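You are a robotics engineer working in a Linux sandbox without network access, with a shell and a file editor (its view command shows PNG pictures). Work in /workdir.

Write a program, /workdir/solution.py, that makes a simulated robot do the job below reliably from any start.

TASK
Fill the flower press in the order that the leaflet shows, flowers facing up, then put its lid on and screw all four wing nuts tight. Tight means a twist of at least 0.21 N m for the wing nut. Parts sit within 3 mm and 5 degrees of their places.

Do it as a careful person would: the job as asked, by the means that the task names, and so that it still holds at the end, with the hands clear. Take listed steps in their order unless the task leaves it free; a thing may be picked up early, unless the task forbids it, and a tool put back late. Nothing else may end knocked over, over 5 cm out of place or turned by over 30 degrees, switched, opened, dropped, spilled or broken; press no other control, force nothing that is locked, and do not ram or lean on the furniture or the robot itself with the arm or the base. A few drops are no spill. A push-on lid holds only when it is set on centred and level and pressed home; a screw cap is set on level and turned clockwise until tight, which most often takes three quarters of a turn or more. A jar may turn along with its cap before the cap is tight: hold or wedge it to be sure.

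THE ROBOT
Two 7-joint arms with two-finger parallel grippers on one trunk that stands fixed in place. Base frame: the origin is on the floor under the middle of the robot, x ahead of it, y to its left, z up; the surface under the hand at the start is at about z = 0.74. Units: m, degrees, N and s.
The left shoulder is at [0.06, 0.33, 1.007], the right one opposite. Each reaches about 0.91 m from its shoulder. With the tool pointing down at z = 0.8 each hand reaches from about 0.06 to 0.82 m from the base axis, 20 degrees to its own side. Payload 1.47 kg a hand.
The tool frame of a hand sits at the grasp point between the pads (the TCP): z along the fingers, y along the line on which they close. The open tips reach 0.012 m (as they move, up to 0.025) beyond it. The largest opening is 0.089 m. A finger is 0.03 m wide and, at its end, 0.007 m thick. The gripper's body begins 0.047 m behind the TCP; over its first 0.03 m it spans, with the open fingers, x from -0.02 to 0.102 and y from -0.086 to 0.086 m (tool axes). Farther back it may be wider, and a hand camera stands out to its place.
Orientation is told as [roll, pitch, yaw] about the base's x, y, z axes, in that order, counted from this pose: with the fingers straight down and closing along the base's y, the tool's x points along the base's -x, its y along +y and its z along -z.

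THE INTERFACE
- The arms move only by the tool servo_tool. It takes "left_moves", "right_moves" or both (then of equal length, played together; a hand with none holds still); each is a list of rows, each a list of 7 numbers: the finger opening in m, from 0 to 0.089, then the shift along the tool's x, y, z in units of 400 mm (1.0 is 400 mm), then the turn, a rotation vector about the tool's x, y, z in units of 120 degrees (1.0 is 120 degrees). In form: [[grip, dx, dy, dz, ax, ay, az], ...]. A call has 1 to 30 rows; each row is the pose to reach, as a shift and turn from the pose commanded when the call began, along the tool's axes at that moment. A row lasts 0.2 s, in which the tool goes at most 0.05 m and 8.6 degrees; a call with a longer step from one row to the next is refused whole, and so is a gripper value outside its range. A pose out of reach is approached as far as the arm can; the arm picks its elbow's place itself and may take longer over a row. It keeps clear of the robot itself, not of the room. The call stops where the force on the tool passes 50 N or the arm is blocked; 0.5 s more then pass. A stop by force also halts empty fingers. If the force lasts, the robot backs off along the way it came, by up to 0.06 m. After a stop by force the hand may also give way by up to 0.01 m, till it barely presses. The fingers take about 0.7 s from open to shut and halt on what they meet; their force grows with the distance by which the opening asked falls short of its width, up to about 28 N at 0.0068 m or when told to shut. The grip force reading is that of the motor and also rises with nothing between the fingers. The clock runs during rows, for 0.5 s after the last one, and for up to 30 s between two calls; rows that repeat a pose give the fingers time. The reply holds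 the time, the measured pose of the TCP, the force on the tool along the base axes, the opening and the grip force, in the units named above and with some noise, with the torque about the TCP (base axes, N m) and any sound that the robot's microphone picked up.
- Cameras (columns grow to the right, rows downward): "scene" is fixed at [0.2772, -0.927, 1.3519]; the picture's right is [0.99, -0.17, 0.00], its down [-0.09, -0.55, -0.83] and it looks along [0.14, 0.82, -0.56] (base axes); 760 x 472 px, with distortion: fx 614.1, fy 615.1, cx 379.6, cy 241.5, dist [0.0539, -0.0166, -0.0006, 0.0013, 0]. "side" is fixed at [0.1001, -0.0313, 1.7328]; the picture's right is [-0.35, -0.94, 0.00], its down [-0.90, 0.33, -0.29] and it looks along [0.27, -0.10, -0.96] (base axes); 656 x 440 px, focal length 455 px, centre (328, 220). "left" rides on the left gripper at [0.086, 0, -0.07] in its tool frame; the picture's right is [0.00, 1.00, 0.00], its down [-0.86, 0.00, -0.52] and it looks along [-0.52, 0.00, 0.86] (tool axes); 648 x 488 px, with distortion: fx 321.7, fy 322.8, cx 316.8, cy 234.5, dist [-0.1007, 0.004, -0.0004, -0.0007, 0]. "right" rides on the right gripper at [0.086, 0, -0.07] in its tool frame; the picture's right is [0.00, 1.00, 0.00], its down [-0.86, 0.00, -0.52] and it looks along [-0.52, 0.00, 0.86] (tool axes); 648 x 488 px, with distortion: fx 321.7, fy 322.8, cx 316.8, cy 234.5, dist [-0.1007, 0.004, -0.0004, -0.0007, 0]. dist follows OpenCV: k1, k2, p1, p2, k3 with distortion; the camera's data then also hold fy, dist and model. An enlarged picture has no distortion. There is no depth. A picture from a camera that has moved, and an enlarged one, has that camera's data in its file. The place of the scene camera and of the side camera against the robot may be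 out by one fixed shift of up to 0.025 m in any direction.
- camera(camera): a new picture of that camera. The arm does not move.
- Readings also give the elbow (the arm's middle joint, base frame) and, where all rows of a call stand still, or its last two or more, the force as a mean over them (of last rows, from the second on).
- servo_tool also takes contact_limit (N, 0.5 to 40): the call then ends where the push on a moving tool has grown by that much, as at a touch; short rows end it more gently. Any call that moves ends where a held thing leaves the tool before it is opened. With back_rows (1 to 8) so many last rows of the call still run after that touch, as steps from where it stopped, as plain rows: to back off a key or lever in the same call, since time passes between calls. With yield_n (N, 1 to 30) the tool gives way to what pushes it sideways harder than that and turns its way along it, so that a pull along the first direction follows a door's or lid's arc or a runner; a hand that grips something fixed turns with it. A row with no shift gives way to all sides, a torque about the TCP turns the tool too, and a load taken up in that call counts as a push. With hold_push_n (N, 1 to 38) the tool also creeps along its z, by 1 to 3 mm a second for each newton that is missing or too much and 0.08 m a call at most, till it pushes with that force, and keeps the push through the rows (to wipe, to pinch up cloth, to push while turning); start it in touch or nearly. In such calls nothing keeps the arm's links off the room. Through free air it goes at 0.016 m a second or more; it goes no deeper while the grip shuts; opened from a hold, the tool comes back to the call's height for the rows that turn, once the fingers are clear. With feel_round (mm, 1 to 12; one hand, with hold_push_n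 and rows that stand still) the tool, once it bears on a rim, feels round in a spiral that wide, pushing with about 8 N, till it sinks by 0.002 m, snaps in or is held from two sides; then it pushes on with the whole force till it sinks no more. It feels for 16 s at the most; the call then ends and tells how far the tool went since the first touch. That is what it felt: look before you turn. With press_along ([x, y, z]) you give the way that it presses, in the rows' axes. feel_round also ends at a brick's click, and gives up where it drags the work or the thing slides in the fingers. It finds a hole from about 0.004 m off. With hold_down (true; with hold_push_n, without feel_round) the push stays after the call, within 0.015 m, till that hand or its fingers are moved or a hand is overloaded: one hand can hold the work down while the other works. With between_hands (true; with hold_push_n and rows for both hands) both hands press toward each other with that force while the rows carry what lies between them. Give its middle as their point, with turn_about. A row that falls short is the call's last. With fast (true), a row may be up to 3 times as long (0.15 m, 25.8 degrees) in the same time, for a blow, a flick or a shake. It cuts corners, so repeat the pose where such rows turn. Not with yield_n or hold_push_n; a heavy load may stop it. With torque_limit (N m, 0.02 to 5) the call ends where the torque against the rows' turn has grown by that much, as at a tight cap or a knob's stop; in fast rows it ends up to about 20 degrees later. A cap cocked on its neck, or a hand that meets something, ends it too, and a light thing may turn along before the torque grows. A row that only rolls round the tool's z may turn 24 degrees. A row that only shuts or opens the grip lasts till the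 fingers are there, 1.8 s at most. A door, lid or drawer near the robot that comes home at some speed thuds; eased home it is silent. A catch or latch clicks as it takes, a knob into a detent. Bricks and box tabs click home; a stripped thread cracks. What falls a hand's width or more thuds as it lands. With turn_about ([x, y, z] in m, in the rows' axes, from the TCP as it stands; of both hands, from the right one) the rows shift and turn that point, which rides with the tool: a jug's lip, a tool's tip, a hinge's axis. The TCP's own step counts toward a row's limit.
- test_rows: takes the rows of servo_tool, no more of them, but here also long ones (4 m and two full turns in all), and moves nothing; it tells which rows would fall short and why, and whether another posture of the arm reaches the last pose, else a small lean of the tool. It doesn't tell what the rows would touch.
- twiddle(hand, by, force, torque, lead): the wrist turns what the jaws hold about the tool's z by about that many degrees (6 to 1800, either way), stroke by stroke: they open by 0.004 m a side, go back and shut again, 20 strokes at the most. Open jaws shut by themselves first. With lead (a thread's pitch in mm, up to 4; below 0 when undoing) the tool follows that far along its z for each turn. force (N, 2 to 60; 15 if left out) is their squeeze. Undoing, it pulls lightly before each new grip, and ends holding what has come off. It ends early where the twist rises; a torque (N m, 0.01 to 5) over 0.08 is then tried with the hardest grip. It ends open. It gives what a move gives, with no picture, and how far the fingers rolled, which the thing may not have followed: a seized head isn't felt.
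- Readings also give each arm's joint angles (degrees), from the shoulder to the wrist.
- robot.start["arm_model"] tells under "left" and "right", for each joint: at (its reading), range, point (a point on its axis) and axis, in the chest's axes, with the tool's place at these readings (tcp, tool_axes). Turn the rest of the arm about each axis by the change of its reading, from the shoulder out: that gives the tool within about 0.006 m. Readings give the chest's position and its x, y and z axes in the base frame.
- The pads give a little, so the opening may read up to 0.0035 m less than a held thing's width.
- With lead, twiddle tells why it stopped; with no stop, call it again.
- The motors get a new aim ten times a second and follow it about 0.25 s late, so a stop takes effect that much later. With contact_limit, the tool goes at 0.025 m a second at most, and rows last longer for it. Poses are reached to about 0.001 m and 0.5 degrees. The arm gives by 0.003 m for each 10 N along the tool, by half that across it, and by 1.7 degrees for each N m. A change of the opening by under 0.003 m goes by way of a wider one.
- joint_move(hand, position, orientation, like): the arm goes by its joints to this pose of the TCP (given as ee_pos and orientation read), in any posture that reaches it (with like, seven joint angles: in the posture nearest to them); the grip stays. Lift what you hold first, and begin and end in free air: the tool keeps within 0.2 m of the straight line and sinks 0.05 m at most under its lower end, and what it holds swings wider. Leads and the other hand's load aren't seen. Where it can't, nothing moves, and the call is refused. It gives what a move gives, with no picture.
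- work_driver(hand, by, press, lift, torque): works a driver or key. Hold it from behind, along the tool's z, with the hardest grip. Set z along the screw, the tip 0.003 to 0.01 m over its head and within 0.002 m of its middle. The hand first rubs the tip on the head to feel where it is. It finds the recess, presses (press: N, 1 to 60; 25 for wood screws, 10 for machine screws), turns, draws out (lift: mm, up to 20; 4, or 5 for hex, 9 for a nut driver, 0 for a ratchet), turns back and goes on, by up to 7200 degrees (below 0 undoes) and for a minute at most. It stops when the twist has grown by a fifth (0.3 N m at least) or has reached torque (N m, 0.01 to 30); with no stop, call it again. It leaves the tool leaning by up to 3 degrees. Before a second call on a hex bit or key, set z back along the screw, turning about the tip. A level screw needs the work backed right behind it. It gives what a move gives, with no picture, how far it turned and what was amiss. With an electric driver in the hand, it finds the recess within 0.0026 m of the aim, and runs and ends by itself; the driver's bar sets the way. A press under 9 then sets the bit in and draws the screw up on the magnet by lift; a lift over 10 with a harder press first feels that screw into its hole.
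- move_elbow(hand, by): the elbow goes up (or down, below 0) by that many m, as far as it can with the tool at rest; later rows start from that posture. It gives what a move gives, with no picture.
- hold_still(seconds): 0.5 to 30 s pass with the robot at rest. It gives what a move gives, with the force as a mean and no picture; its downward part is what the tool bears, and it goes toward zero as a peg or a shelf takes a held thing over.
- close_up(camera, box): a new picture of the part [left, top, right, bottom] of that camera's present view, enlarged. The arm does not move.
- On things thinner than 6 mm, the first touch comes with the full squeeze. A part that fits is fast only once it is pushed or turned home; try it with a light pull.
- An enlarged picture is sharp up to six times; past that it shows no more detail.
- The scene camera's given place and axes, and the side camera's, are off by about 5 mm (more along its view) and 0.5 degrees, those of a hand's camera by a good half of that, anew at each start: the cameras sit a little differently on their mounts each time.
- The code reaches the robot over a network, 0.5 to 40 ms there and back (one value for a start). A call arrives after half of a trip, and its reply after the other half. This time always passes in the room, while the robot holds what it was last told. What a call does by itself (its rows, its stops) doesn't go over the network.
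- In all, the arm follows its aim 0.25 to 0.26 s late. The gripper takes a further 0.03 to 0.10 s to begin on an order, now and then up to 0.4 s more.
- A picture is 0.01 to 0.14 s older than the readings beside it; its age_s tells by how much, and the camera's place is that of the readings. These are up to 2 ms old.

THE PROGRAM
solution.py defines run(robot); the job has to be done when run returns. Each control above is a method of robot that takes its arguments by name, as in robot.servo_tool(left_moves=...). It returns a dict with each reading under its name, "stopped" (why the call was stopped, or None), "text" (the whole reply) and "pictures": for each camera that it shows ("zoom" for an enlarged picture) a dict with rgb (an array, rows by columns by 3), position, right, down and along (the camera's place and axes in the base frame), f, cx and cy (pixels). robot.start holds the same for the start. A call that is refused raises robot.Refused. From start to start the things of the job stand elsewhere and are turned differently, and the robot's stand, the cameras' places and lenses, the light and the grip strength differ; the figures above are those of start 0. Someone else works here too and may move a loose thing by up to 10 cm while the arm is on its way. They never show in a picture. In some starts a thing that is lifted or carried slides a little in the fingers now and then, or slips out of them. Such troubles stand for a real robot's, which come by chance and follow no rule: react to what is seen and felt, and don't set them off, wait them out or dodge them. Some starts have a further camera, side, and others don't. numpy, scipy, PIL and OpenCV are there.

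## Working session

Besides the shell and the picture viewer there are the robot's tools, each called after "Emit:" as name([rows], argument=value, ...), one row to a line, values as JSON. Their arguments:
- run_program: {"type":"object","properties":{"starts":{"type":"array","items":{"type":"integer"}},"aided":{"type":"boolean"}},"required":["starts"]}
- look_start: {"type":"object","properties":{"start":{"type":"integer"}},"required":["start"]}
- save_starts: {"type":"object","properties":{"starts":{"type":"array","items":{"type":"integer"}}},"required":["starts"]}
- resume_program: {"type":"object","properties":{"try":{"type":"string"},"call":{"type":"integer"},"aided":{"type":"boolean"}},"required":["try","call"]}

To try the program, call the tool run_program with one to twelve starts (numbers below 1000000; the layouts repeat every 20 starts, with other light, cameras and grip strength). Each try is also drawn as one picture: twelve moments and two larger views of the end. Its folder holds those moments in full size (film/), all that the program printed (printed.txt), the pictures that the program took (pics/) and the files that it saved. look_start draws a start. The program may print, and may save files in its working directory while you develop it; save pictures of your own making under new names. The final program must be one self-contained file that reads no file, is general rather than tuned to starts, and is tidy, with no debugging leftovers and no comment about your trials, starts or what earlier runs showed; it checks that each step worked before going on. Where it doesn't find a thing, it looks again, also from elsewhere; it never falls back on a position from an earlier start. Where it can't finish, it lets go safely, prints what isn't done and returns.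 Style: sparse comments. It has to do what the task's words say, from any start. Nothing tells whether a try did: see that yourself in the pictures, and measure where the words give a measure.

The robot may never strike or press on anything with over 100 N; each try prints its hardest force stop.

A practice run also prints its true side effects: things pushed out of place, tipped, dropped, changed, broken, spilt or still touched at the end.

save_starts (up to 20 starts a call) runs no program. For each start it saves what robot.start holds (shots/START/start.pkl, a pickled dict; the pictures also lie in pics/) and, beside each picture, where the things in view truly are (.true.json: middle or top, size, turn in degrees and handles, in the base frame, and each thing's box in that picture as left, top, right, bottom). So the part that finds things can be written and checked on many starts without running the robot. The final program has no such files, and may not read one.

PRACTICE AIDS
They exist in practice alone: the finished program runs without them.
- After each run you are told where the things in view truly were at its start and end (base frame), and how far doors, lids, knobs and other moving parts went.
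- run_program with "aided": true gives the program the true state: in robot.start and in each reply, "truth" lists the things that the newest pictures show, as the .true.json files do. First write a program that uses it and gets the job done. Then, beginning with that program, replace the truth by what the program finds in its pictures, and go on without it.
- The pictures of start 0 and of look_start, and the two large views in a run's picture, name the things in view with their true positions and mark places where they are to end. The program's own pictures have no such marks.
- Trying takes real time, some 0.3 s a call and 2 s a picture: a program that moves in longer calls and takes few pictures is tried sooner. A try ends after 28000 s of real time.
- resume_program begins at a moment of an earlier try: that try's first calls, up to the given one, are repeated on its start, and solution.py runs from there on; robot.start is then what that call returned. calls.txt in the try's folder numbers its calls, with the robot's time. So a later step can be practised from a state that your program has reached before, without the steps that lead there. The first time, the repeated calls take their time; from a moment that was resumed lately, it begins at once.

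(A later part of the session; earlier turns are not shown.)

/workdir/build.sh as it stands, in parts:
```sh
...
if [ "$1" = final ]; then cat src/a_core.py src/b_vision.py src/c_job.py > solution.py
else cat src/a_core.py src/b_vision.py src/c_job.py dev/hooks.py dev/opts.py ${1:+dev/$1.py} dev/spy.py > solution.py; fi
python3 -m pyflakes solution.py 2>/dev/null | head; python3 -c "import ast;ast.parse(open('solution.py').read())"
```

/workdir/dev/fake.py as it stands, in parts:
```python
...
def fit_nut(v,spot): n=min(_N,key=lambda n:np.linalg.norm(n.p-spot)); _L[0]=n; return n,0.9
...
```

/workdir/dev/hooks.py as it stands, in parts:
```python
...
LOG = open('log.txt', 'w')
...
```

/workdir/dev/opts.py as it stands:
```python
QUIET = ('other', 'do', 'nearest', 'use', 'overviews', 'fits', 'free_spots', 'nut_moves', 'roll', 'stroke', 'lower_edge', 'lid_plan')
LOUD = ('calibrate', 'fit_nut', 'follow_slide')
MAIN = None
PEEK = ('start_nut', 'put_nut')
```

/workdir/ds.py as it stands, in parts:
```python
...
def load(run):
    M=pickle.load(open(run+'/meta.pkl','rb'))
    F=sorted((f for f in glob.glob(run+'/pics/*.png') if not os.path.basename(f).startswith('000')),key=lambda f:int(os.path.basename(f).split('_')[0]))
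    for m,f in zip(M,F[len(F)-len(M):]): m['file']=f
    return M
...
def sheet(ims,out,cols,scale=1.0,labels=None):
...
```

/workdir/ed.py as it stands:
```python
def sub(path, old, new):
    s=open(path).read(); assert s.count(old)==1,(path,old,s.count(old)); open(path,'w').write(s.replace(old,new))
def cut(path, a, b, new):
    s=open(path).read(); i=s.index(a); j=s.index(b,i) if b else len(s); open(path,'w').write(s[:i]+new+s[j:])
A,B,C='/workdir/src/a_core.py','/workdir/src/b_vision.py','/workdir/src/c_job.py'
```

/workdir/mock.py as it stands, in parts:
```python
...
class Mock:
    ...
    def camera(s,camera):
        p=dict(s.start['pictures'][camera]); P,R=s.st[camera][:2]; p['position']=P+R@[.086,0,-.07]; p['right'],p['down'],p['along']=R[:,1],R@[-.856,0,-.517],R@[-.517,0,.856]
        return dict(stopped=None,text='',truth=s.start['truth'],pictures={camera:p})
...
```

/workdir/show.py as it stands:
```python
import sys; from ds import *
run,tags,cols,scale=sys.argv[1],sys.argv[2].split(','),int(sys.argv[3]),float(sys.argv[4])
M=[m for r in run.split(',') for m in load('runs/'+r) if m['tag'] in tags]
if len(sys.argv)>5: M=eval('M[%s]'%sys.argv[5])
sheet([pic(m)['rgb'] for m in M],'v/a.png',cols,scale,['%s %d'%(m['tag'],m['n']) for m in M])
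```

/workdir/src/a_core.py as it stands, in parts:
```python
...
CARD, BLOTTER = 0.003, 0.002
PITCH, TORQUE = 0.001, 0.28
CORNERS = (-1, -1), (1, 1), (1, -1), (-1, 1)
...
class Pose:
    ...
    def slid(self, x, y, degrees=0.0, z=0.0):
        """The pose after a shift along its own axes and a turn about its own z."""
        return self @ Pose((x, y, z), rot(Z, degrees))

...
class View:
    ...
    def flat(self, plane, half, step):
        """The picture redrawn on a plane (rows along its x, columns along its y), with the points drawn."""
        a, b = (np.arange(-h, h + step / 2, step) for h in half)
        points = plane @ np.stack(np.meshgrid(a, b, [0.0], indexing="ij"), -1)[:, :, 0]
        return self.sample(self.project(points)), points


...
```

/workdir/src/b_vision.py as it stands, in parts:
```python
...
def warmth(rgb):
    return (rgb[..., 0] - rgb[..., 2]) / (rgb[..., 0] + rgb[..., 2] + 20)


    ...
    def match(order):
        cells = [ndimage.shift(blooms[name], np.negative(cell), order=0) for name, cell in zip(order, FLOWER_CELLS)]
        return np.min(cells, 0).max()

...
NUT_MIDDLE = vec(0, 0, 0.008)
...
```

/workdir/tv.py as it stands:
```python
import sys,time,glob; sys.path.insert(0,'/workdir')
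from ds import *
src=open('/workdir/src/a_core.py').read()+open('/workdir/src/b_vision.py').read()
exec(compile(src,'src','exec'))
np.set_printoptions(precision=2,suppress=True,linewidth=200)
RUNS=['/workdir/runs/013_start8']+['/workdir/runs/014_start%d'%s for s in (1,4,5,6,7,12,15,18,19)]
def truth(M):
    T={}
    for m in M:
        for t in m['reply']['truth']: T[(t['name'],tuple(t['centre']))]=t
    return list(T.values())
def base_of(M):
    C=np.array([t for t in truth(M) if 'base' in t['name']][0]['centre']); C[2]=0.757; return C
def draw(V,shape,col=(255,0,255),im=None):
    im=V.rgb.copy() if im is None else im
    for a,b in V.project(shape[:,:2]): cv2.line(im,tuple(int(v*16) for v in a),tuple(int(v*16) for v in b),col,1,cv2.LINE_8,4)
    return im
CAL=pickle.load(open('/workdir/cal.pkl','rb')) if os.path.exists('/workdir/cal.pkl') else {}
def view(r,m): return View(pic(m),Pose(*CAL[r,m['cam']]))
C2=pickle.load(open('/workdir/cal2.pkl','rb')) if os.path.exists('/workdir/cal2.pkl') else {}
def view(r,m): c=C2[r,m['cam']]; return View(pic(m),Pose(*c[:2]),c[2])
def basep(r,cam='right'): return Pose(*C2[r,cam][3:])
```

```bash
cd /workdir && cat > lg.py <<'EOF'
import sys,re
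# compact view of stroke lines
out=[];cur=[]
for l in open(sys.argv[1]):
    m=re.match(r'\s+stroke (\S+) .*Mz (\S+) q7 (\S+) w (\S+)',l)
    if m: cur.append('%s:%s/%s'%(m[1],m[2],m[4])); continue
    if cur and ('run_down' in l or 'firm_up' in l): l=l.rstrip()+'   '+' '.join(cur)+'\n'; cur=[]
    if re.search(sys.argv[2] if len(sys.argv)>2 else '.',l): print(l.rstrip()[:260])
EOF
python3 lg.py runs/024_start46/log.txt
```

```text
lid 530,-186,785 y-90 t0 | nut 583,-238,790 y50 t0 | nut 477,-133,790 y-115 t0 | nut 477,-239,790 y52 t0 | nut 583,-132,790 y61 t0
  #4 t847 visit ((-1 -1)) -> None
  #7 t852 leave () -> None
 #7 t852 run_down ((-1 -1) 170) -> None   170:0.03/2.9
  #9 t854 visit ((1 1)) -> None
  #12 t861 leave () -> None
 #12 t861 run_down ((1 1) 170) -> None   170:0.01/2.5
  #14 t864 visit ((1 -1)) -> None
  #17 t871 leave () -> None
 #17 t871 run_down ((1 -1) 170) -> None   170:0.05/2.8
  #19 t874 visit ((-1 1)) -> None
  #22 t881 leave () -> None
 #22 t881 run_down ((-1 1) 170) -> None   170:0.01/2.9
  #24 t885 visit ((-1 -1)) -> None
  #27 t892 leave () -> None
 #27 t892 run_down ((-1 -1) 90) -> None   90:0.04/2.8
  #29 t896 visit ((1 1)) -> None
  #32 t902 leave () -> None
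 #32 t902 run_down ((1 1) 90) -> None   90:0.0/2.8
  #34 t906 visit ((1 -1)) -> None
  #37 t911 leave () -> None
 #37 t911 run_down ((1 -1) 90) -> None   90:0.05/2.8
  #39 t914 visit ((-1 1)) -> None
  #42 t921 leave () -> None
 #42 t921 run_down ((-1 1) 90) -> None   90:-0.01/2.8
  #44 t923 visit ((-1 -1)) -> None
  #52 t932 leave () -> None
 #52 t932 firm_up ((-1 -1)) -> False   12:0.07/2.8 12:0.01/2.8 12:0.03/2.8 12:-0.03/2.8 12:0.02/2.8 12:0.04/2.8
  #54 t936 visit ((1 1)) -> None
  #62 t945 leave () -> None
 #62 t945 firm_up ((1 1)) -> False   12:0.03/3.0 12:0.0/3.0 12:0.05/3.0 12:0.06/3.0 12:0.0/3.0 12:0.05/3.0
  #64 t948 visit ((1 -1)) -> None
  #72 t959 leave () -> None
 #72 t959 firm_up ((1 -1)) -> False   12:-0.02/2.6 12:0.0/2.6 12:-0.03/2.6 12:0.02/2.6 12:0.0/2.6 12:0.04/2.6
  #74 t963 visit ((-1 1)) -> None
  #82 t972 leave () -> None
 #82 t972 firm_up ((-1 1)) -> False   12:0.04/2.8 12:-0.02/2.8 12:0.02/2.8 12:-0.02/2.8 12:0.04/2.8 12:0.05/2.8
  #84 t976 visit ((-1 -1)) -> None
  #92 t989 leave () -> None
 #92 t989 firm_up ((-1 -1)) -> False   12:0.02/2.8 12:0.03/2.8 12:0.05/2.8 12:0.17/2.8 12:0.18/2.8 12:0.2/3.3
  #94 t992 visit ((1 1)) -> None
  #102 t1001 leave () -> None
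 #102 t1001 firm_up ((1 1)) -> False   12:0.08/2.5 12:0.15/2.5 12:0.13/2.5 12:0.24/3.3 5:0.26/3.3 5:0.26/3.3
  #104 t1004 visit ((1 -1)) -> None
  #112 t1013 leave () -> None
 #112 t1013 firm_up ((1 -1)) -> False   12:-0.02/2.8 12:-0.02/2.8 12:0.03/2.8 12:0.05/2.8 12:0.15/2.8 12:0.21/3.1
  #114 t1017 visit ((-1 1)) -> None
  #122 t1026 leave () -> None
 #122 t1026 firm_up ((-1 1)) -> False   12:-0.02/3.0 12:0.04/3.0 12:0.09/3.0 12:0.07/3.0 12:0.2/3.0 5:0.22/3.4
  #124 t1029 visit ((-1 -1)) -> None
  #128 t1034 leave () -> None
 #128 t1034 firm_up ((-1 -1)) -> True   4:0.29/3.4 5:0.33/3.4
  #131 t1039 visit ((1 1)) -> None
  #137 t1046 leave () -> None
 #137 t1046 firm_up ((1 1)) -> False   5:0.21/3.2 5:0.28/3.2 5:0.33/3.2 5:0.35/3.2
  #139 t1048 visit ((1 -1)) -> None
  #144 t1053 leave () -> None
 #144 t1053 firm_up ((1 -1)) -> False   4:0.25/3.2 5:0.34/3.2 5:0.36/3.2
  #146 t1056 visit ((-1 1)) -> None
  #152 t1062 leave () -> None
 #152 t1062 firm_up ((-1 1)) -> False   4:0.26/3.3 5:0.28/3.3 5:0.34/3.3 5:0.33/3.3
  #154 t1065 visit ((-1 -1)) -> None
  #158 t1069 leave () -> None
 #158 t1069 firm_up ((-1 -1)) -> True   4:0.35/2.9 4:0.37/2.9
  #160 t1072 visit ((1 1)) -> None
  #164 t1077 leave () -> None
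 #164 t1077 firm_up ((1 1)) -> True   5:0.29/3.0 4:0.38/3.0
  #166 t1080 visit ((1 -1)) -> None
  #170 t1084 leave () -> None
 #170 t1084 firm_up ((1 -1)) -> True   4:0.37/3.3 5:0.43/3.3
  #172 t1087 visit ((-1 1)) -> None
  #176 t1091 leave () -> None
 #176 t1091 firm_up ((-1 1)) -> True   4:0.36/3.3 5:0.42/3.3
#176 t1091 tighten () -> None
lid 530,-185,784 y-90 t0 | nut 582,-239,789 y-17 t0 | nut 477,-132,789 y-180 t0 | nut 476,-238,789 y-10 t0 | nut 583,-133,789 y3 t0
#180 t1097 visit ((-1 -1)) -> None
REVERSE (-1, -1) ['-0.26', '-0.29', '-0.27']
#186 t1103 leave () -> None
#188 t1106 visit ((1 1)) -> None
REVERSE (1, 1) ['-0.23', '-0.22', '-0.15']
#194 t1112 leave () -> None
#196 t1116 visit ((1 -1)) -> None
REVERSE (1, -1) ['-0.38', '-0.37', '-0.34']
#202 t1121 leave () -> None
#204 t1125 visit ((-1 1)) -> None
REVERSE (-1, 1) ['-0.31', '-0.19', '-0.23']
#210 t1132 leave () -> None
END t1132 real 672 calls 210
```

```bash
cd /workdir
python3 - <<'EOF'
from ed import *
sub(A,"PITCH, TORQUE = 0.001, 0.28","PITCH, TORQUE = 0.001, 0.32")
sub('dev/opts.py',"'lid_plan')","'lid_plan', 'visit', 'leave')")
EOF
cat tn.py | head -50; cat ds.py; python3 mkcal.py 021_start{41,46,47,48,49,50,54,56} 2>&1 | tail -5; cat mkcal.py; python3 show.py 021_start48,021_start54 survey 3 0.7 :9
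```

```text
from tv import *
def warm_spots(view, plane, half):
    image, points = view.flat(plane, half, 0.001)
    warm = np.clip((np.nan_to_num(warmth(image)) - 0.1) / 0.2, 0, 1).astype(np.float32)
    distance = np.hypot(*np.mgrid[-24:25, -24:25])
    core, ring = (mask / mask.sum() for mask in (distance < 7.5, (distance > 17) & (distance < 24)))
    score = cv2.filter2D(warm, -1, core - 1.5 * ring)
    peaks = (score == ndimage.maximum_filter(score, 25)) & (score > 0.15)
    return list(zip(score[peaks], points[peaks]))
for r in sorted({k[0] for k in C2}):
    M=load(r); o=[]
    for m in [m for m in M if m['tag'] in ('over','survey')][:2]:
        v=view(r,m); b=basep(r,m['cam']); s=1 if m['cam']=='left' else -1
        T=truth(M[:M.index(m)+1]); N=np.array([t['centre'] for t in T if 'nut' in t['name']])
        H=np.array([t['centre'] for t in T if t['tilt']>80 and 'nut' not in t['name']])
        L=warm_spots(v,b.slid(-0.03,0.2*s,z=-0.003),(0.19,0.26))
        L=[(a,p) for a,p in L if not (np.abs(H[:,:2]-p[:2])<(0.014,0.03)).all(1).any() and np.abs(p-b.p)[:2].max()>0.08]
        L=sorted([(round(100*a),np.linalg.norm(N[:,:2]-p[:2],axis=1).min()) for a,p in L],reverse=True)
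        o+=[m['cam'][0],' '.join('%d%s'%(a,'*' if d<0.012 else '') for a,d in L[:7]),'|']
    if o: print(r[-9:],*o)
import pickle,glob,cv2,numpy as np,os
def load(run):
    M=pickle.load(open(run+'/meta.pkl','rb'))
    F=sorted((f for f in glob.glob(run+'/pics/*.png') if not os.path.basename(f).startswith('000')),key=lambda f:int(os.path.basename(f).split('_')[0]))
    for m,f in zip(M,F[len(F)-len(M):]): m['file']=f
    return M
def pic(m):
    p=dict(m['pic']); p['rgb']=cv2.cvtColor(cv2.imread(m['file']),cv2.COLOR_BGR2RGB); return p
def sheet(ims,out,cols,scale=1.0,labels=None):
    o=[]
    for i,im in enumerate(ims):
        im=np.nan_to_num(np.asarray(im,np.float32)).clip(0,255).astype(np.uint8)
        if im.ndim==2: im=cv2.cvtColor(im,cv2.COLOR_GRAY2RGB)
        im=cv2.resize(im,None,fx=scale,fy=scale,interpolation=cv2.INTER_AREA if scale<1 else cv2.INTER_CUBIC)
        if labels: cv2.putText(im,str(labels[i]),(3,14),0,0.45,(255,255,0),1)
        o.append(im)
    H=max(i.shape[0] for i in o); W=max(i.shape[1] for i in o)
    o=[cv2.copyMakeBorder(i,0,H-i.shape[0]+2,0,W-i.shape[1]+2,0) for i in o]
    while len(o)%cols: o.append(np.zeros_like(o[0]))
    cv2.imwrite(out,np.vstack([np.hstack(o[i:i+cols]) for i in range(0,len(o),cols)])[...,::-1])
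from tv import *
C2=pickle.load(open('cal2.pkl','rb')) if os.path.exists('cal2.pkl') else {}
for r in RUNS+sorted(glob.glob('/workdir/runs/01[78]_*'))+['/workdir/runs/'+a for a in sys.argv[1:]]:
    if (r,'right') in C2: continue
    M=load(r)
    for cam in ('right','left'):
        V=[View(pic(m)) for m in M if m['tag'] in('gauge','cal') and m['cam']==cam][:4]
        try: C=base_of(M[:12])
        except Exception: C=find_base(View(pic([m for m in M if m['tag']=='find_press'][-1]))).p*(1,1,0)+(0,0,.757)
        mount,base=calibrate(V,Pose(C),0.2); C2[r,cam]=(mount.p,mount.R,colour_balance(V,base),base.p,base.R)
pickle.dump(C2,open('cal2.pkl','wb'))
```

View /workdir/v/a.png

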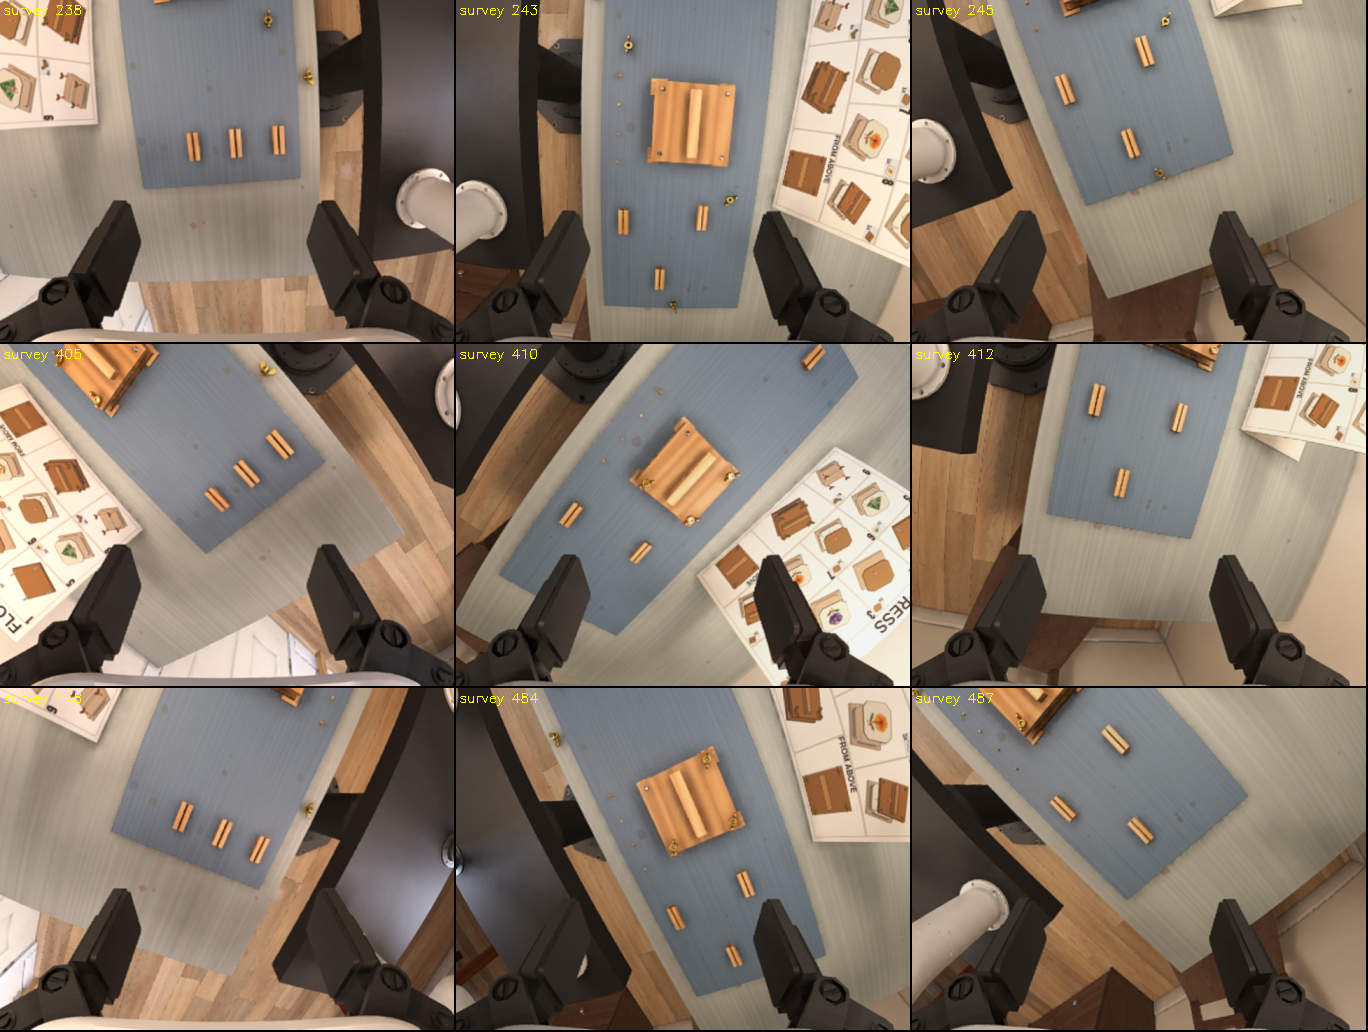

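```bash
cd /workdir && cat > t1.py <<'EOF'
from tv import *
ims=[];lab=[]
for r in sorted({k[0] for k in C2}):
    M=load(r)
    for m in [m for m in M if m['tag'] in ('over','survey') and m['cam']=='left'][:1]:
        v=view(r,m); b=basep(r,m['cam'])
        im,pts=v.flat(b.slid(-0.17,0.2,z=-0.012),(0.06,0.16),0.001)
        im[30,::4]=(255,0,255); ims.append(im); lab.append(r[-11:])
sheet(ims,'v/a.png',4,1.0,lab)
EOF
python3 t1.py
```

```text
(no output)
```

View /workdir/v/a.png

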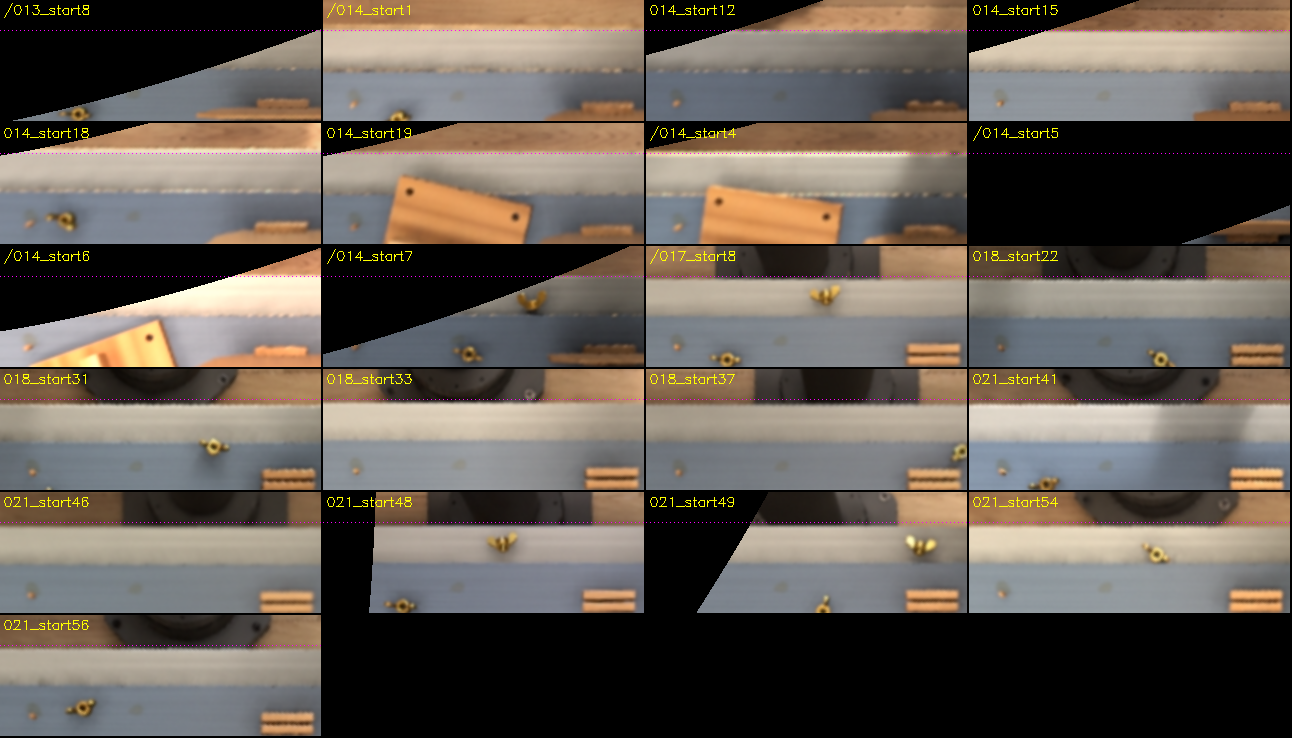

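```bash
cd /workdir && cat > t1.py <<'EOF'
from tv import *
ims=[];lab=[]
def hue(rgb): return (rgb[...,1]-rgb[...,2])/(rgb[...,0]-rgb[...,2]+5)
for r in sorted({k[0] for k in C2 if '021' in k[0] or '018' in k[0]}):
    M=load(r)
    for m in [m for m in M if m['tag'] in ('survey',) and m['cam']=='left'][:1]:
        v=view(r,m); b=basep(r,m['cam'])
        im,pts=v.flat(b.slid(-0.12,0.2,z=-0.008),(0.11,0.16),0.001)
        w=np.nan_to_num(warmth(im)); h=np.nan_to_num(hue(im))
        o=cv2.applyColorMap(np.clip((h-0.3)/0.6*255,0,255).astype(np.uint8),cv2.COLORMAP_JET)[...,::-1]*(w>0.2)[...,None]
        ims+=[im,o]; lab+=[r[-11:],'']
sheet(ims,'v/a.png',4,1.0,lab)
EOF
python3 t1.py
```

```text
(no output)
```

View /workdir/v/a.png

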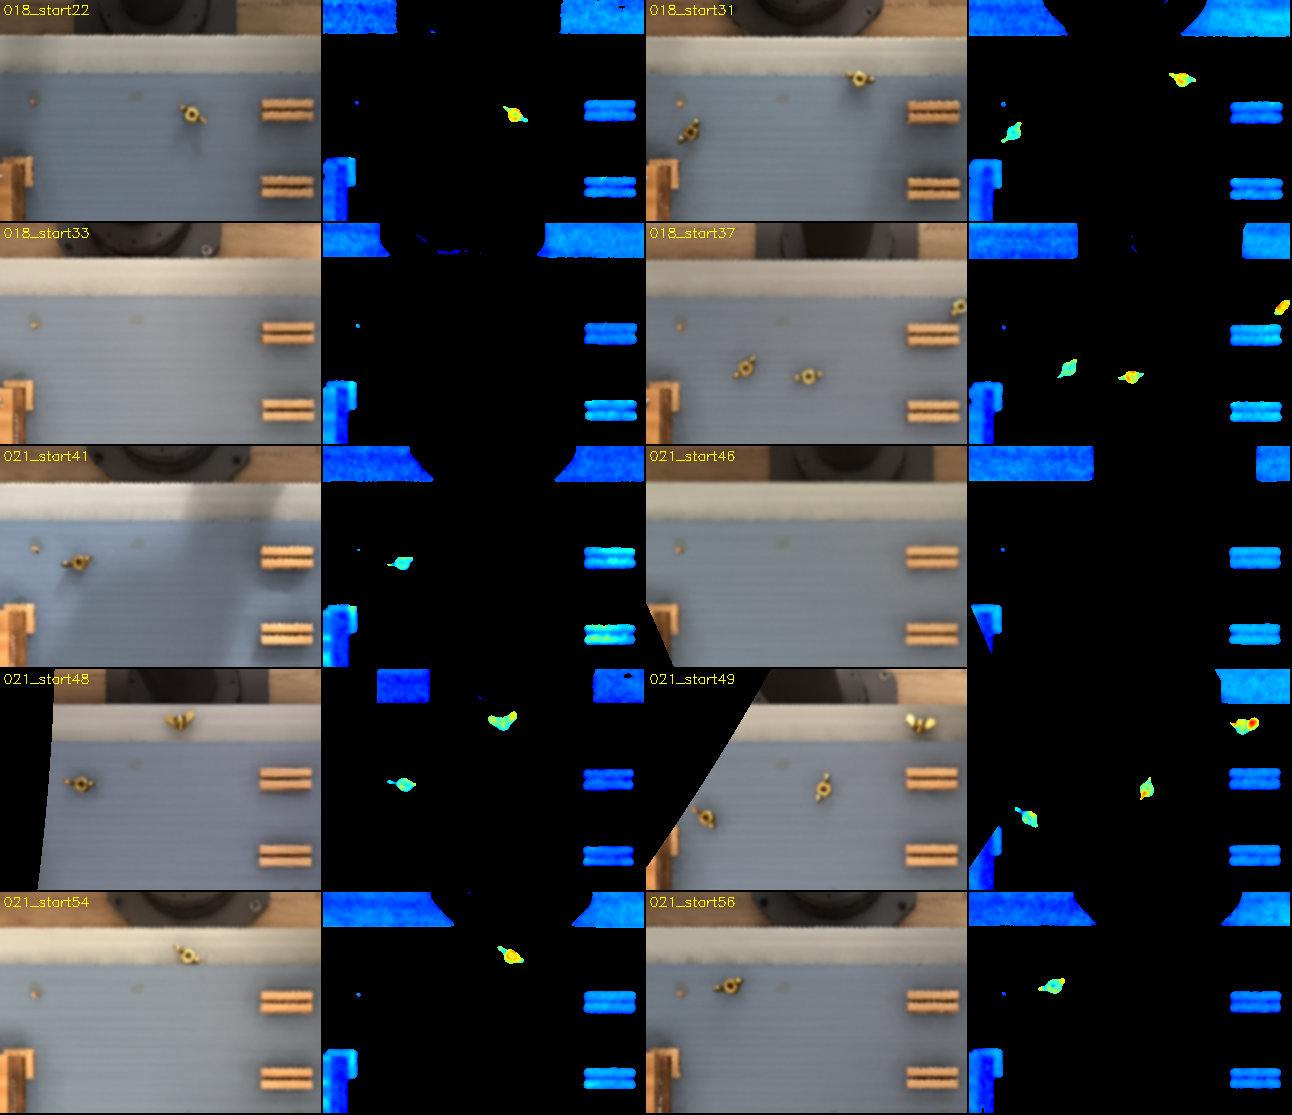

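```bash
cd /workdir && cat tn3.py; for s in 49 54 56; do echo == $s; sed -n '/add_lid/,$p' runs/021_start$s/log.txt | grep  "spots\|fit_nut\|nut_plan\|put_nut\|start_nut\|TRUTH\|REFUSED\|EXC\|check" | grep -v "fit_nut.* 0\.[1-4][0-9]*)$" | cut -c1-210 | head -34; done
```

```text
from tv import *
ims=[];lab=[]
for r in sorted({k[0] for k in C2}):
    M=load(r); o=[]; pairs=[]
    for i,m in enumerate(M):
        if m['tag']=='nut' and M[i+1:] and M[i+1]['tag']=='nutside': pairs.append((m,M[i+1]))
    S=[m for m in M if m['tag']=='see_nut']; pairs+=list(zip(S[::2],S[1::2]))
    for pr in pairs:
        Vs=[view(r,m) for m in pr]; V=Vs[0]
        ray=V.camera.R@np.append((np.array(V.rgb.shape[1::-1])/2-V.centre)/V.focal,1); c=V.camera.p+ray*(0.754-V.camera.p[2])/ray[2]
        tt=min([t for t in truth(M[:M.index(pr[0])+1]) if 'nut' in t['name']],key=lambda t:np.linalg.norm(c-t['centre']))
        p,s=fit_nut(Vs,c); e=(p@NUT_MIDDLE-tt['centre'])*1000
        o+=['|','%.2f'%s]+(['FALSE'] if np.linalg.norm(e)>10 else ['%.0f,%.0f,%.0f'%tuple(e),'y%.0f'%wrap(p.yaw-tt['yaw'],180),'t%.0f/%d'%(np.degrees(np.arccos(p.R[2,2])),tt['tilt'])])
        if 0:
          for V in Vs:
            im=V.rgb.copy()
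            for part in NUT: cv2.polylines(im,[cv2.convexHull(V.project(p@part).astype(np.int32))],True,(255,0,255),2)
            ims.append(im[44:444,124:524]); lab.append(r[-2:]+' %.2f'%s)
    if o: print(r[-9:],*o,flush=True)

== 49
   spots [[349, 16], [350, -325], [259, 229], [321, 133], [225, -144], [225, 47], [224, -535], [224, -520], [224, -491], [224, -263], [224, -237], [224, -323], [225, 218], [225, -201], [224, -444], [225, -74], 
   #250 t471 fit_nut () -> (P(347.4,18.5,749.4|-0.9,1.9,46.4) 0.8135)
   TRUTH nut 348,18,756 y-133 t0 | nut 252,230,745 y-100 t119 | nut 320,134,756 y158 t0 | nut 351,-327,756 y-168 t0
  #250 t471 nut_plan (P(347.6,18.8,748.5|0.0,0.0,46.4) False) -> (right P(347.6,18.8,782.5|165.4,70.9,0.0) 0.011 None)
   HELD start_nut yaw 46 tilt 0: nut 0,-1,0 y-134 t0
 #263 t498 start_nut (P(0.4,-0.0,34.3|180.0,0.0,0.3) [ 0.3766 -0.1362  0.7885]) -> True
   #284 t562 fit_nut () -> (P(350.6,-326.3,748.6|-0.7,3.1,10.9) 0.8236)
   TRUTH nut 376,-138,790 y71 t0 | nut 252,230,745 y-100 t119 | nut 320,134,756 y158 t0 | nut 351,-327,756 y-168 t0
  #284 t562 nut_plan (P(351.0,-326.2,748.5|0.0,0.0,10.9) False) -> (right P(351.0,-326.2,782.5|179.2,17.0,0.0) 0.011 None)
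   HELD start_nut yaw 11 tilt 0: nut 0,-1,0 y-169 t1
 #301 t595 start_nut (P(-0.5,-0.0,34.2|-180.0,-0.0,-0.0) [ 0.482  -0.0309  0.7885]) -> True
   #325 t662 fit_nut () -> (P(319.3,135.1,748.9|3.6,-2.2,158.4) 0.7854)
   TRUTH nut 376,-138,790 y70 t0 | nut 252,230,745 y-100 t119 | nut 320,134,756 y158 t0 | nut 483,-32,790 y75 t0
  #325 t662 nut_plan (P(319.6,134.8,748.5|0.0,0.0,158.5) False) -> (right P(319.6,134.8,782.5|176.8,-33.6,0.0) 0.011 None)
   HELD start_nut yaw 159 tilt 0: nut 0,0,0 y159 t1
 #337 t692 start_nut (P(0.4,0.0,33.8|0.0,179.9,0.0) [ 0.4818 -0.1378  0.7885]) -> True
   spots [[257, 229], [223, -146], [223, -325], [223, -545], [223, -230], [223, -179], [223, -265], [224, 215], [223, -349], [223, -498], [223, -392], [223, -462], [223, -438], [224, 242], [224, 285], [224, 350
   spots [[260, 228], [224, -122], [224, 19], [223, -302]]
   spots [[259, 228], [224, 43], [225, -146], [225, -326], [223, -265], [225, 215], [223, -243], [223, -522], [223, -492], [223, -205]]
== 54
   spots [[465, 95], [425, -11], [424, -158], [424, 22], [425, 170], [757, -49], [725, -101], [424, -196], [424, -278], [424, -227], [424, -254], [423, -313]]
   #248 t477 fit_nut () -> (P(461.2,92.1,740.4|0.3,-1.1,58.8) 0.7908)
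   TRUTH nut 724,-102,756 y-142 t0 | nut 757,-50,756 y-38 t0 | nut 444,-341,748 y129 t0 | nut 462,92,748 y59 t0
  #248 t477 nut_plan (P(461.1,92.0,740.3|0.0,0.0,58.8) False) -> (right P(461.1,92.0,774.3|156.8,88.3,0.0) 0.011 None)
   HELD start_nut yaw 59 tilt 0: nut 0,0,0 y59 t0
 #262 t503 start_nut (P(-0.1,0.0,33.6|-180.0,-0.0,0.3) [ 0.576  -0.1885  0.7883]) -> True
   #299 t601 fit_nut () -> (P(756.0,-49.9,749.2|3.2,-1.2,141.3) 0.8069)
   TRUTH nut 724,-102,756 y-142 t0 | nut 757,-50,756 y-38 t0 | nut 444,-341,748 y129 t0 | nut 576,-189,790 y-126 t0
  #299 t601 nut_plan (P(756.3,-50.2,748.3|0.0,0.0,141.4) False) -> (right P(750.9,-52.4,782.6|-165.6,42.2,-16.9) 0.011 P(619.2,-34.1,747.7|0.0,0.0,117.9))
   HELD put_nut yaw 152 tilt 11: nut 0,-1,0 y-28 t10
  #310 t622 put_nut (right P(-1.9,0.0,35.2|0.0,172.1,-0.0) P(619.2,-34.1,747.7|0.0,0.0,117.9) 0.011) -> [ 0.6192 -0.0341  0.7557]
   #314 t629 fit_nut () -> (P(619.0,-34.1,748.1|3.8,-2.7,118.3) 0.787)
   TRUTH nut 724,-102,756 y-142 t0 | nut 620,-34,756 y-62 t0 | nut 444,-341,748 y129 t0 | nut 576,-189,790 y-126 t0
  #314 t629 nut_plan (P(619.2,-34.6,748.3|0.0,0.0,118.4) False) -> (right P(619.2,-34.6,782.3|154.6,-92.2,0.0) 0.011 None)
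   HELD start_nut yaw 119 tilt 0: nut 0,1,1 y-61 t1
 #328 t662 start_nut (P(0.2,-0.0,34.4|0.0,-180.0,-0.0) [ 0.6817 -0.0828  0.7883]) -> True
   #349 t725 fit_nut () -> (P(722.9,-102.2,748.6|-0.6,0.7,37.4) 0.8169)
   TRUTH nut 724,-102,756 y-142 t0 | nut 682,-83,790 y-119 t0 | nut 444,-341,748 y129 t0 | nut 576,-189,790 y-126 t0
  #349 t725 nut_plan (P(723.0,-102.1,748.3|0.0,0.0,37.4) False) -> (right P(721.4,-102.6,783.2|-70.7,161.2,-0.5) 0.011 P(619.2,-34.1,747.7|0.0,0.0,117.9))
   HELD put_nut yaw 47 tilt 2: nut 0,0,0 y-133 t0 | nut -41,19,14 y-119 t0
  #359 t747 put_nut (right P(1.2,0.0,35.3|0.0,-175.8,0.0) P(619.2,-34.1,747.7|0.0,0.0,117.9) 0.011) -> [ 0.6192 -0.0341  0.7557]
   #363 t754 fit_nut () -> (P(617.6,-33.0,749.0|2.5,-2.1,118.0) 0.7862)
   TRUTH nut 618,-33,756 y-62 t0 | nut 682,-83,790 y-119 t0 | nut 444,-341,748 y129 t0 | nut 576,-189,790 y-126 t0
  #363 t754 nut_plan (P(617.7,-33.3,748.3|0.0,0.0,118.1) False) -> (right P(617.7,-33.3,782.3|154.4,-92.6,0.0) 0.011 None)
   HELD start_nut yaw 118 tilt 0: nut 0,0,0 y-62 t1
 #374 t781 start_nut (P(-0.4,0.0,33.9|0.0,-179.8,0.0) [ 0.6808 -0.189   0.7883]) -> True
   spots [[422, -45], [423, 201], [422, -123], [423, 138], [423, 45], [423, -6], [423, 21], [422, -182], [421, -215], [421, -247], [421, -278], [421, -315], [422, 84], [423, 236], [422, -23], [420, -363], [423,
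   spots [[422, -173], [422, 184], [453, -343], [422, 6]]
   #533 t1129 fit_nut () -> (P(441.6,-338.1,746.4|51.5,104.1,-40.8) 0.7345)
   TRUTH nut 680,-190,790 y-127 t0 | nut 680,-84,790 y-119 t0 | nut 444,-341,748 y129 t0 | nut 574,-189,790 y-126 t0
TROUBLE in nut_plan a nut lies where no hand can take it q [-26 -18  -2 119   0  79 -58] [ 42 -21 -30 143 -27  55 -90]
   spots [[423, -9], [422, -157], [422, 169], [422, 25]]
   #561 t1181 fit_nut () -> (P(383.6,-175.8,805.8|84.5,78.1,6.7) 0.5136)
   spots [[422, -44], [423, 197], [422, -129], [422, 139], [423, 44], [423, 13], [422, -161], [421, -193], [421, -226], [421, -259], [421, -295], [422, 85], [422, -13], [420, -369], [423, 308], [421, -243]]
== 56
   spots [[495, -7], [706, -353], [427, 21], [423, -157], [740, -216], [427, 173], [423, -13], [422, -342], [757, -92], [422, -315], [422, -566]]
   #237 t457 fit_nut () -> (P(493.8,-7.9,749.0|2.7,-2.8,111.4) 0.7823)
   TRUTH nut 756,-93,756 y-141 t0 | nut 741,-214,756 y46 t0 | nut 706,-354,756 y-116 t0 | nut 495,-9,756 y110 t0
  #237 t457 nut_plan (P(493.9,-8.4,748.6|0.0,0.0,111.4) False) -> (right P(493.9,-8.4,782.6|148.7,-101.4,0.0) 0.011 None)
   HELD start_nut yaw 112 tilt 0: nut 0,-1,1 y112 t1
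 #248 t485 start_nut (P(-0.3,-0.0,34.2|-0.0,-179.9,0.0) [ 0.5746 -0.1879  0.7886]) -> True
   #268 t552 fit_nut () -> (P(704.7,-353.6,748.8|1.0,-3.5,64.9) 0.8024)
   TRUTH nut 756,-93,756 y-141 t0 | nut 740,-214,756 y46 t0 | nut 705,-354,756 y-116 t0 | nut 575,-189,790 y55 t0
  #268 t552 nut_plan (P(704.4,-353.9,748.6|0.0,0.0,65.0) False) -> (right P(704.4,-353.9,782.6|96.7,-151.8,-0.0) 0.011 None)
   HELD start_nut yaw 65 tilt 0: nut 0,0,0 y-115 t1
TROUBLE in start_nut the right arm did not get through: stopped in row 9 (right hand): the held thing left the tool; the commanded pose is now the measured one q [-26 -18  -1 119   0  79 -58] [-4 40  8 80 -6 60
   #289 t594 fit_nut () -> (P(739.8,-214.0,748.5|-0.3,-0.9,46.3) 0.805)
   TRUTH nut 756,-93,756 y-141 t0 | nut 740,-214,756 y46 t0 | nut 703,-342,756 y-101 t0 | nut 575,-189,790 y55 t0
  #289 t594 nut_plan (P(739.7,-214.0,748.6|0.0,0.0,46.3) False) -> (right P(739.7,-214.0,782.6|70.8,-165.5,-0.0) 0.011 None)
   HELD start_nut yaw 46 tilt 0: nut 0,0,0 y46 t0
 #301 t627 start_nut (P(0.5,0.0,34.4|-0.0,-180.0,-0.0) [ 0.68   -0.0827  0.7886]) -> True
   #335 t720 fit_nut () -> (P(754.5,-93.5,749.0|-0.6,-0.3,39.2) 0.7169)
   TRUTH nut 755,-94,756 y-141 t0 | nut 682,-84,790 y131 t0 | nut 703,-343,756 y-101 t0 | nut 576,-189,790 y55 t0
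  #335 t720 nut_plan (P(754.5,-93.5,748.6|0.0,0.0,39.2) False) -> (right P(748.9,-95.4,782.9|-55.7,156.4,-0.3) 0.011 P(620.3,-34.0,748.2|0.0,0.0,117.8))
   HELD put_nut yaw 38 tilt 5: nut 1,0,0 y-141 t3
TROUBLE in put_nut the right arm did not get through: stopped in row 10 (right hand): the held thing left the tool; the commanded pose is now the measured one q [-26 -18  -2 119   0  79 -58] [ 46  48 -37  76  4
   spots [[424, -34], [425, 15], [422, -287], [422, -518], [423, -251], [425, 71], [423, -210], [422, -462], [425, 98], [422, -484], [702, -341], [422, -595], [422, -407], [422, -573], [422, -433], [425, 134], 
   #408 t867 fit_nut () -> (P(702.1,-341.5,748.8|1.8,-4.0,79.7) 0.7892)
   TRUTH nut 717,-77,756 y-119 t0 | nut 682,-84,790 y131 t0 | nut 703,-343,756 y-101 t0 | nut 576,-189,790 y55 t0
  #408 t867 nut_plan (P(701.8,-342.0,748.6|0.0,0.0,79.7) False) -> (right P(701.8,-342.0,782.6|115.4,-138.2,-0.0) 0.011 None)
   HELD start_nut yaw 80 tilt 0: nut 0,-1,0 y-100 t1
 #420 t897 start_nut (P(0.2,0.0,33.9|-0.0,179.8,0.0) [ 0.6809 -0.1893  0.7886]) -> True
   spots [[718, -77], [421, -176], [423, 2], [421, -356]]
   #504 t1089 fit_nut () -> (P(716.0,-77.0,749.4|-0.5,-0.3,61.2) 0.685)
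   TRUTH nut 717,-78,756 y-119 t0 | nut 680,-84,790 y131 t0 | nut 680,-190,790 y-128 t0 | nut 574,-190,790 y55 t0
TROUBLE in nut_plan a nut lies where no hand can take it q [-26 -18  -2 119   0  80 -57] [ 22  18   6 116 -64  25  29]
   spots [[423, -158], [423, 17], [422, -13], [424, 172]]
   spots [[423, -35], [421, -286], [421, -264], [423, 15], [421, -202], [421, -519], [421, -469], [424, 67], [420, -578], [424, 86], [422, -167], [421, -431], [421, -411], [424, 125], [424, 233], [425, 263], [4
   spots [[717, -76], [423, 2], [422, -177]]
```

```bash
cd /workdir
cat > tn4.py <<'EOF'
from tv import *
import multiprocessing as mp
def hue(rgb): return (rgb[...,1]-rgb[...,2])/(np.abs(rgb[...,0]-rgb[...,2])+5)
b0=brass
def mk(lo,wd,floor):
    def brass(view):
        warm = np.clip((warmth(view.rgb) - 0.2) / 0.14, 0, 1)*np.clip((hue(view.rgb)-lo)/wd,floor,1)
        glint = view.rgb[..., 0] > max(240, np.median(view.rgb[..., 0]) + 50)
        return cv2.resize(np.maximum(warm, glint).astype(np.float32), None, fx=0.5, fy=0.5, interpolation=cv2.INTER_AREA)
    return brass
VAR=[b0,mk(0.45,0.06,0),mk(0.47,0.05,0.2)]
jobs=[]
for r in sorted({k[0] for k in C2}):
    M=load(r); pairs=[]
    for i,m in enumerate(M):
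        if m['tag']=='nut' and M[i+1:] and M[i+1]['tag']=='nutside': pairs.append((m,M[i+1]))
    S=[m for m in M if m['tag']=='see_nut']; pairs+=list(zip(S[::2],S[1::2])); nf=0
    for pr in pairs:
        V=view(r,pr[0])
        ray=V.camera.R@np.append((np.array(V.rgb.shape[1::-1])/2-V.centre)/V.focal,1); c=V.camera.p+ray*(0.754-V.camera.p[2])/ray[2]
        tt=min([t for t in pr[0]['reply']['truth']+pr[1]['reply']['truth'] if 'nut' in t['name']] or [dict(centre=[0,0,0])],key=lambda t:np.linalg.norm(c-t['centre']))
        true=np.linalg.norm((c-tt['centre'])[:2])<0.02
        nf+=not true
        if true or nf<2: jobs.append((r,pr,c,tt,true))
def do(j):
    global brass
    r,pr,c,tt,true=j; Vs=[view(r,m) for m in pr]; o=[]
    for f in VAR:
        brass=f; p,s=fit_nut(Vs,c)
        o.append((s,)+((np.linalg.norm((p@NUT_MIDDLE-tt['centre'])[:2])*1000,abs(np.degrees(np.arccos(p.R[2,2]))-tt['tilt'])) if true else (-1,-1)))
    return r[-9:],pr[0]['n'],true,o
print(len(jobs),flush=True)
R=mp.Pool(2).map(do,jobs); pickle.dump(R,open('/tmp/R.pkl','wb'))
T=np.array([o for *_,t,o in R if t]); F=np.array([o for *_,t,o in R if not t])
print('true score min/p5/mean',T[:,:,0].min(0),np.percentile(T[:,:,0],5,axis=0),T[:,:,0].mean(0),'err mean/max',T[:,:,1].mean(0),T[:,:,1].max(0),'tilt',T[:,:,2].mean(0),T[:,:,2].max(0)); print('false max',F[:,:,0].max(0))
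for r,n,t,o in R:
    o=np.array(o)
    if t and (o[:,0].min()<0.7 or o[:,1].max()>2.5 or o[:,2].max()>10): print(r,n,np.round(o,2).tolist())
EOF
time python3 tn4.py
```

```text
57
true score min/p5/mean [0.3 0.3 0.3] [0.43 0.43 0.43] [0.77 0.77 0.77] err mean/max [0.91 0.91 0.91] [4.23 4.23 4.23] tilt [5.15 5.15 5.15] [60.93 60.93 60.93]
false max [0.52 0.52 0.52]
1_start48 595 [[0.79, 0.75, 57.4], [0.79, 0.75, 57.4], [0.79, 0.75, 57.4]]
1_start49 319 [[0.3, 4.23, 14.84], [0.3, 4.23, 14.84], [0.3, 4.23, 14.84]]
1_start49 325 [[0.41, 0.26, 17.66], [0.41, 0.26, 17.66], [0.41, 0.26, 17.66]]
1_start49 421 [[0.45, 0.42, 60.93], [0.45, 0.42, 60.93], [0.45, 0.42, 60.93]]
1_start49 538 [[0.3, 4.14, 11.56], [0.3, 4.14, 11.56], [0.3, 4.14, 11.56]]
1_start56 502 [[0.68, 1.46, 0.65], [0.68, 1.46, 0.65], [0.68, 1.46, 0.65]]
1_start56 655 [[0.68, 1.32, 0.86], [0.68, 1.32, 0.86], [0.68, 1.32, 0.86]]
real	5m49.602s
user	10m15.248s
sys	0m0.926s
```

```bash
cd /workdir && cat > t1.py <<'EOF'
from tv import *
def hue(rgb): return (rgb[...,1]-rgb[...,2])/(np.abs(rgb[...,0]-rgb[...,2])+5)
ims=[];lab=[]
for r,n in (('49',319),('49',421),('48',247),('48',595),('56',502)):
    r='/workdir/runs/021_start'+r; M=load(r); S=[m for m in M if m['tag']=='see_nut']; i=[k for k,m in enumerate(S) if m['n']==n][0]
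    for m in S[i:i+2]:
        v=view(r,m); w=np.clip((warmth(v.rgb)-0.2)/0.14,0,1); g=v.rgb[...,0]>max(240,np.median(v.rgb[...,0])+50)
        ims+=[v.rgb,np.dstack([np.maximum(w,g),np.maximum(g,w*np.clip((hue(v.rgb)-0.45)/0.06,0,1)),g])*255]; lab+=['%s %d'%(r[-2:],m['n']),'']
sheet(ims,'v/a.png',4,0.5,lab)
EOF
python3 t1.py
```

```text
(no output)
```

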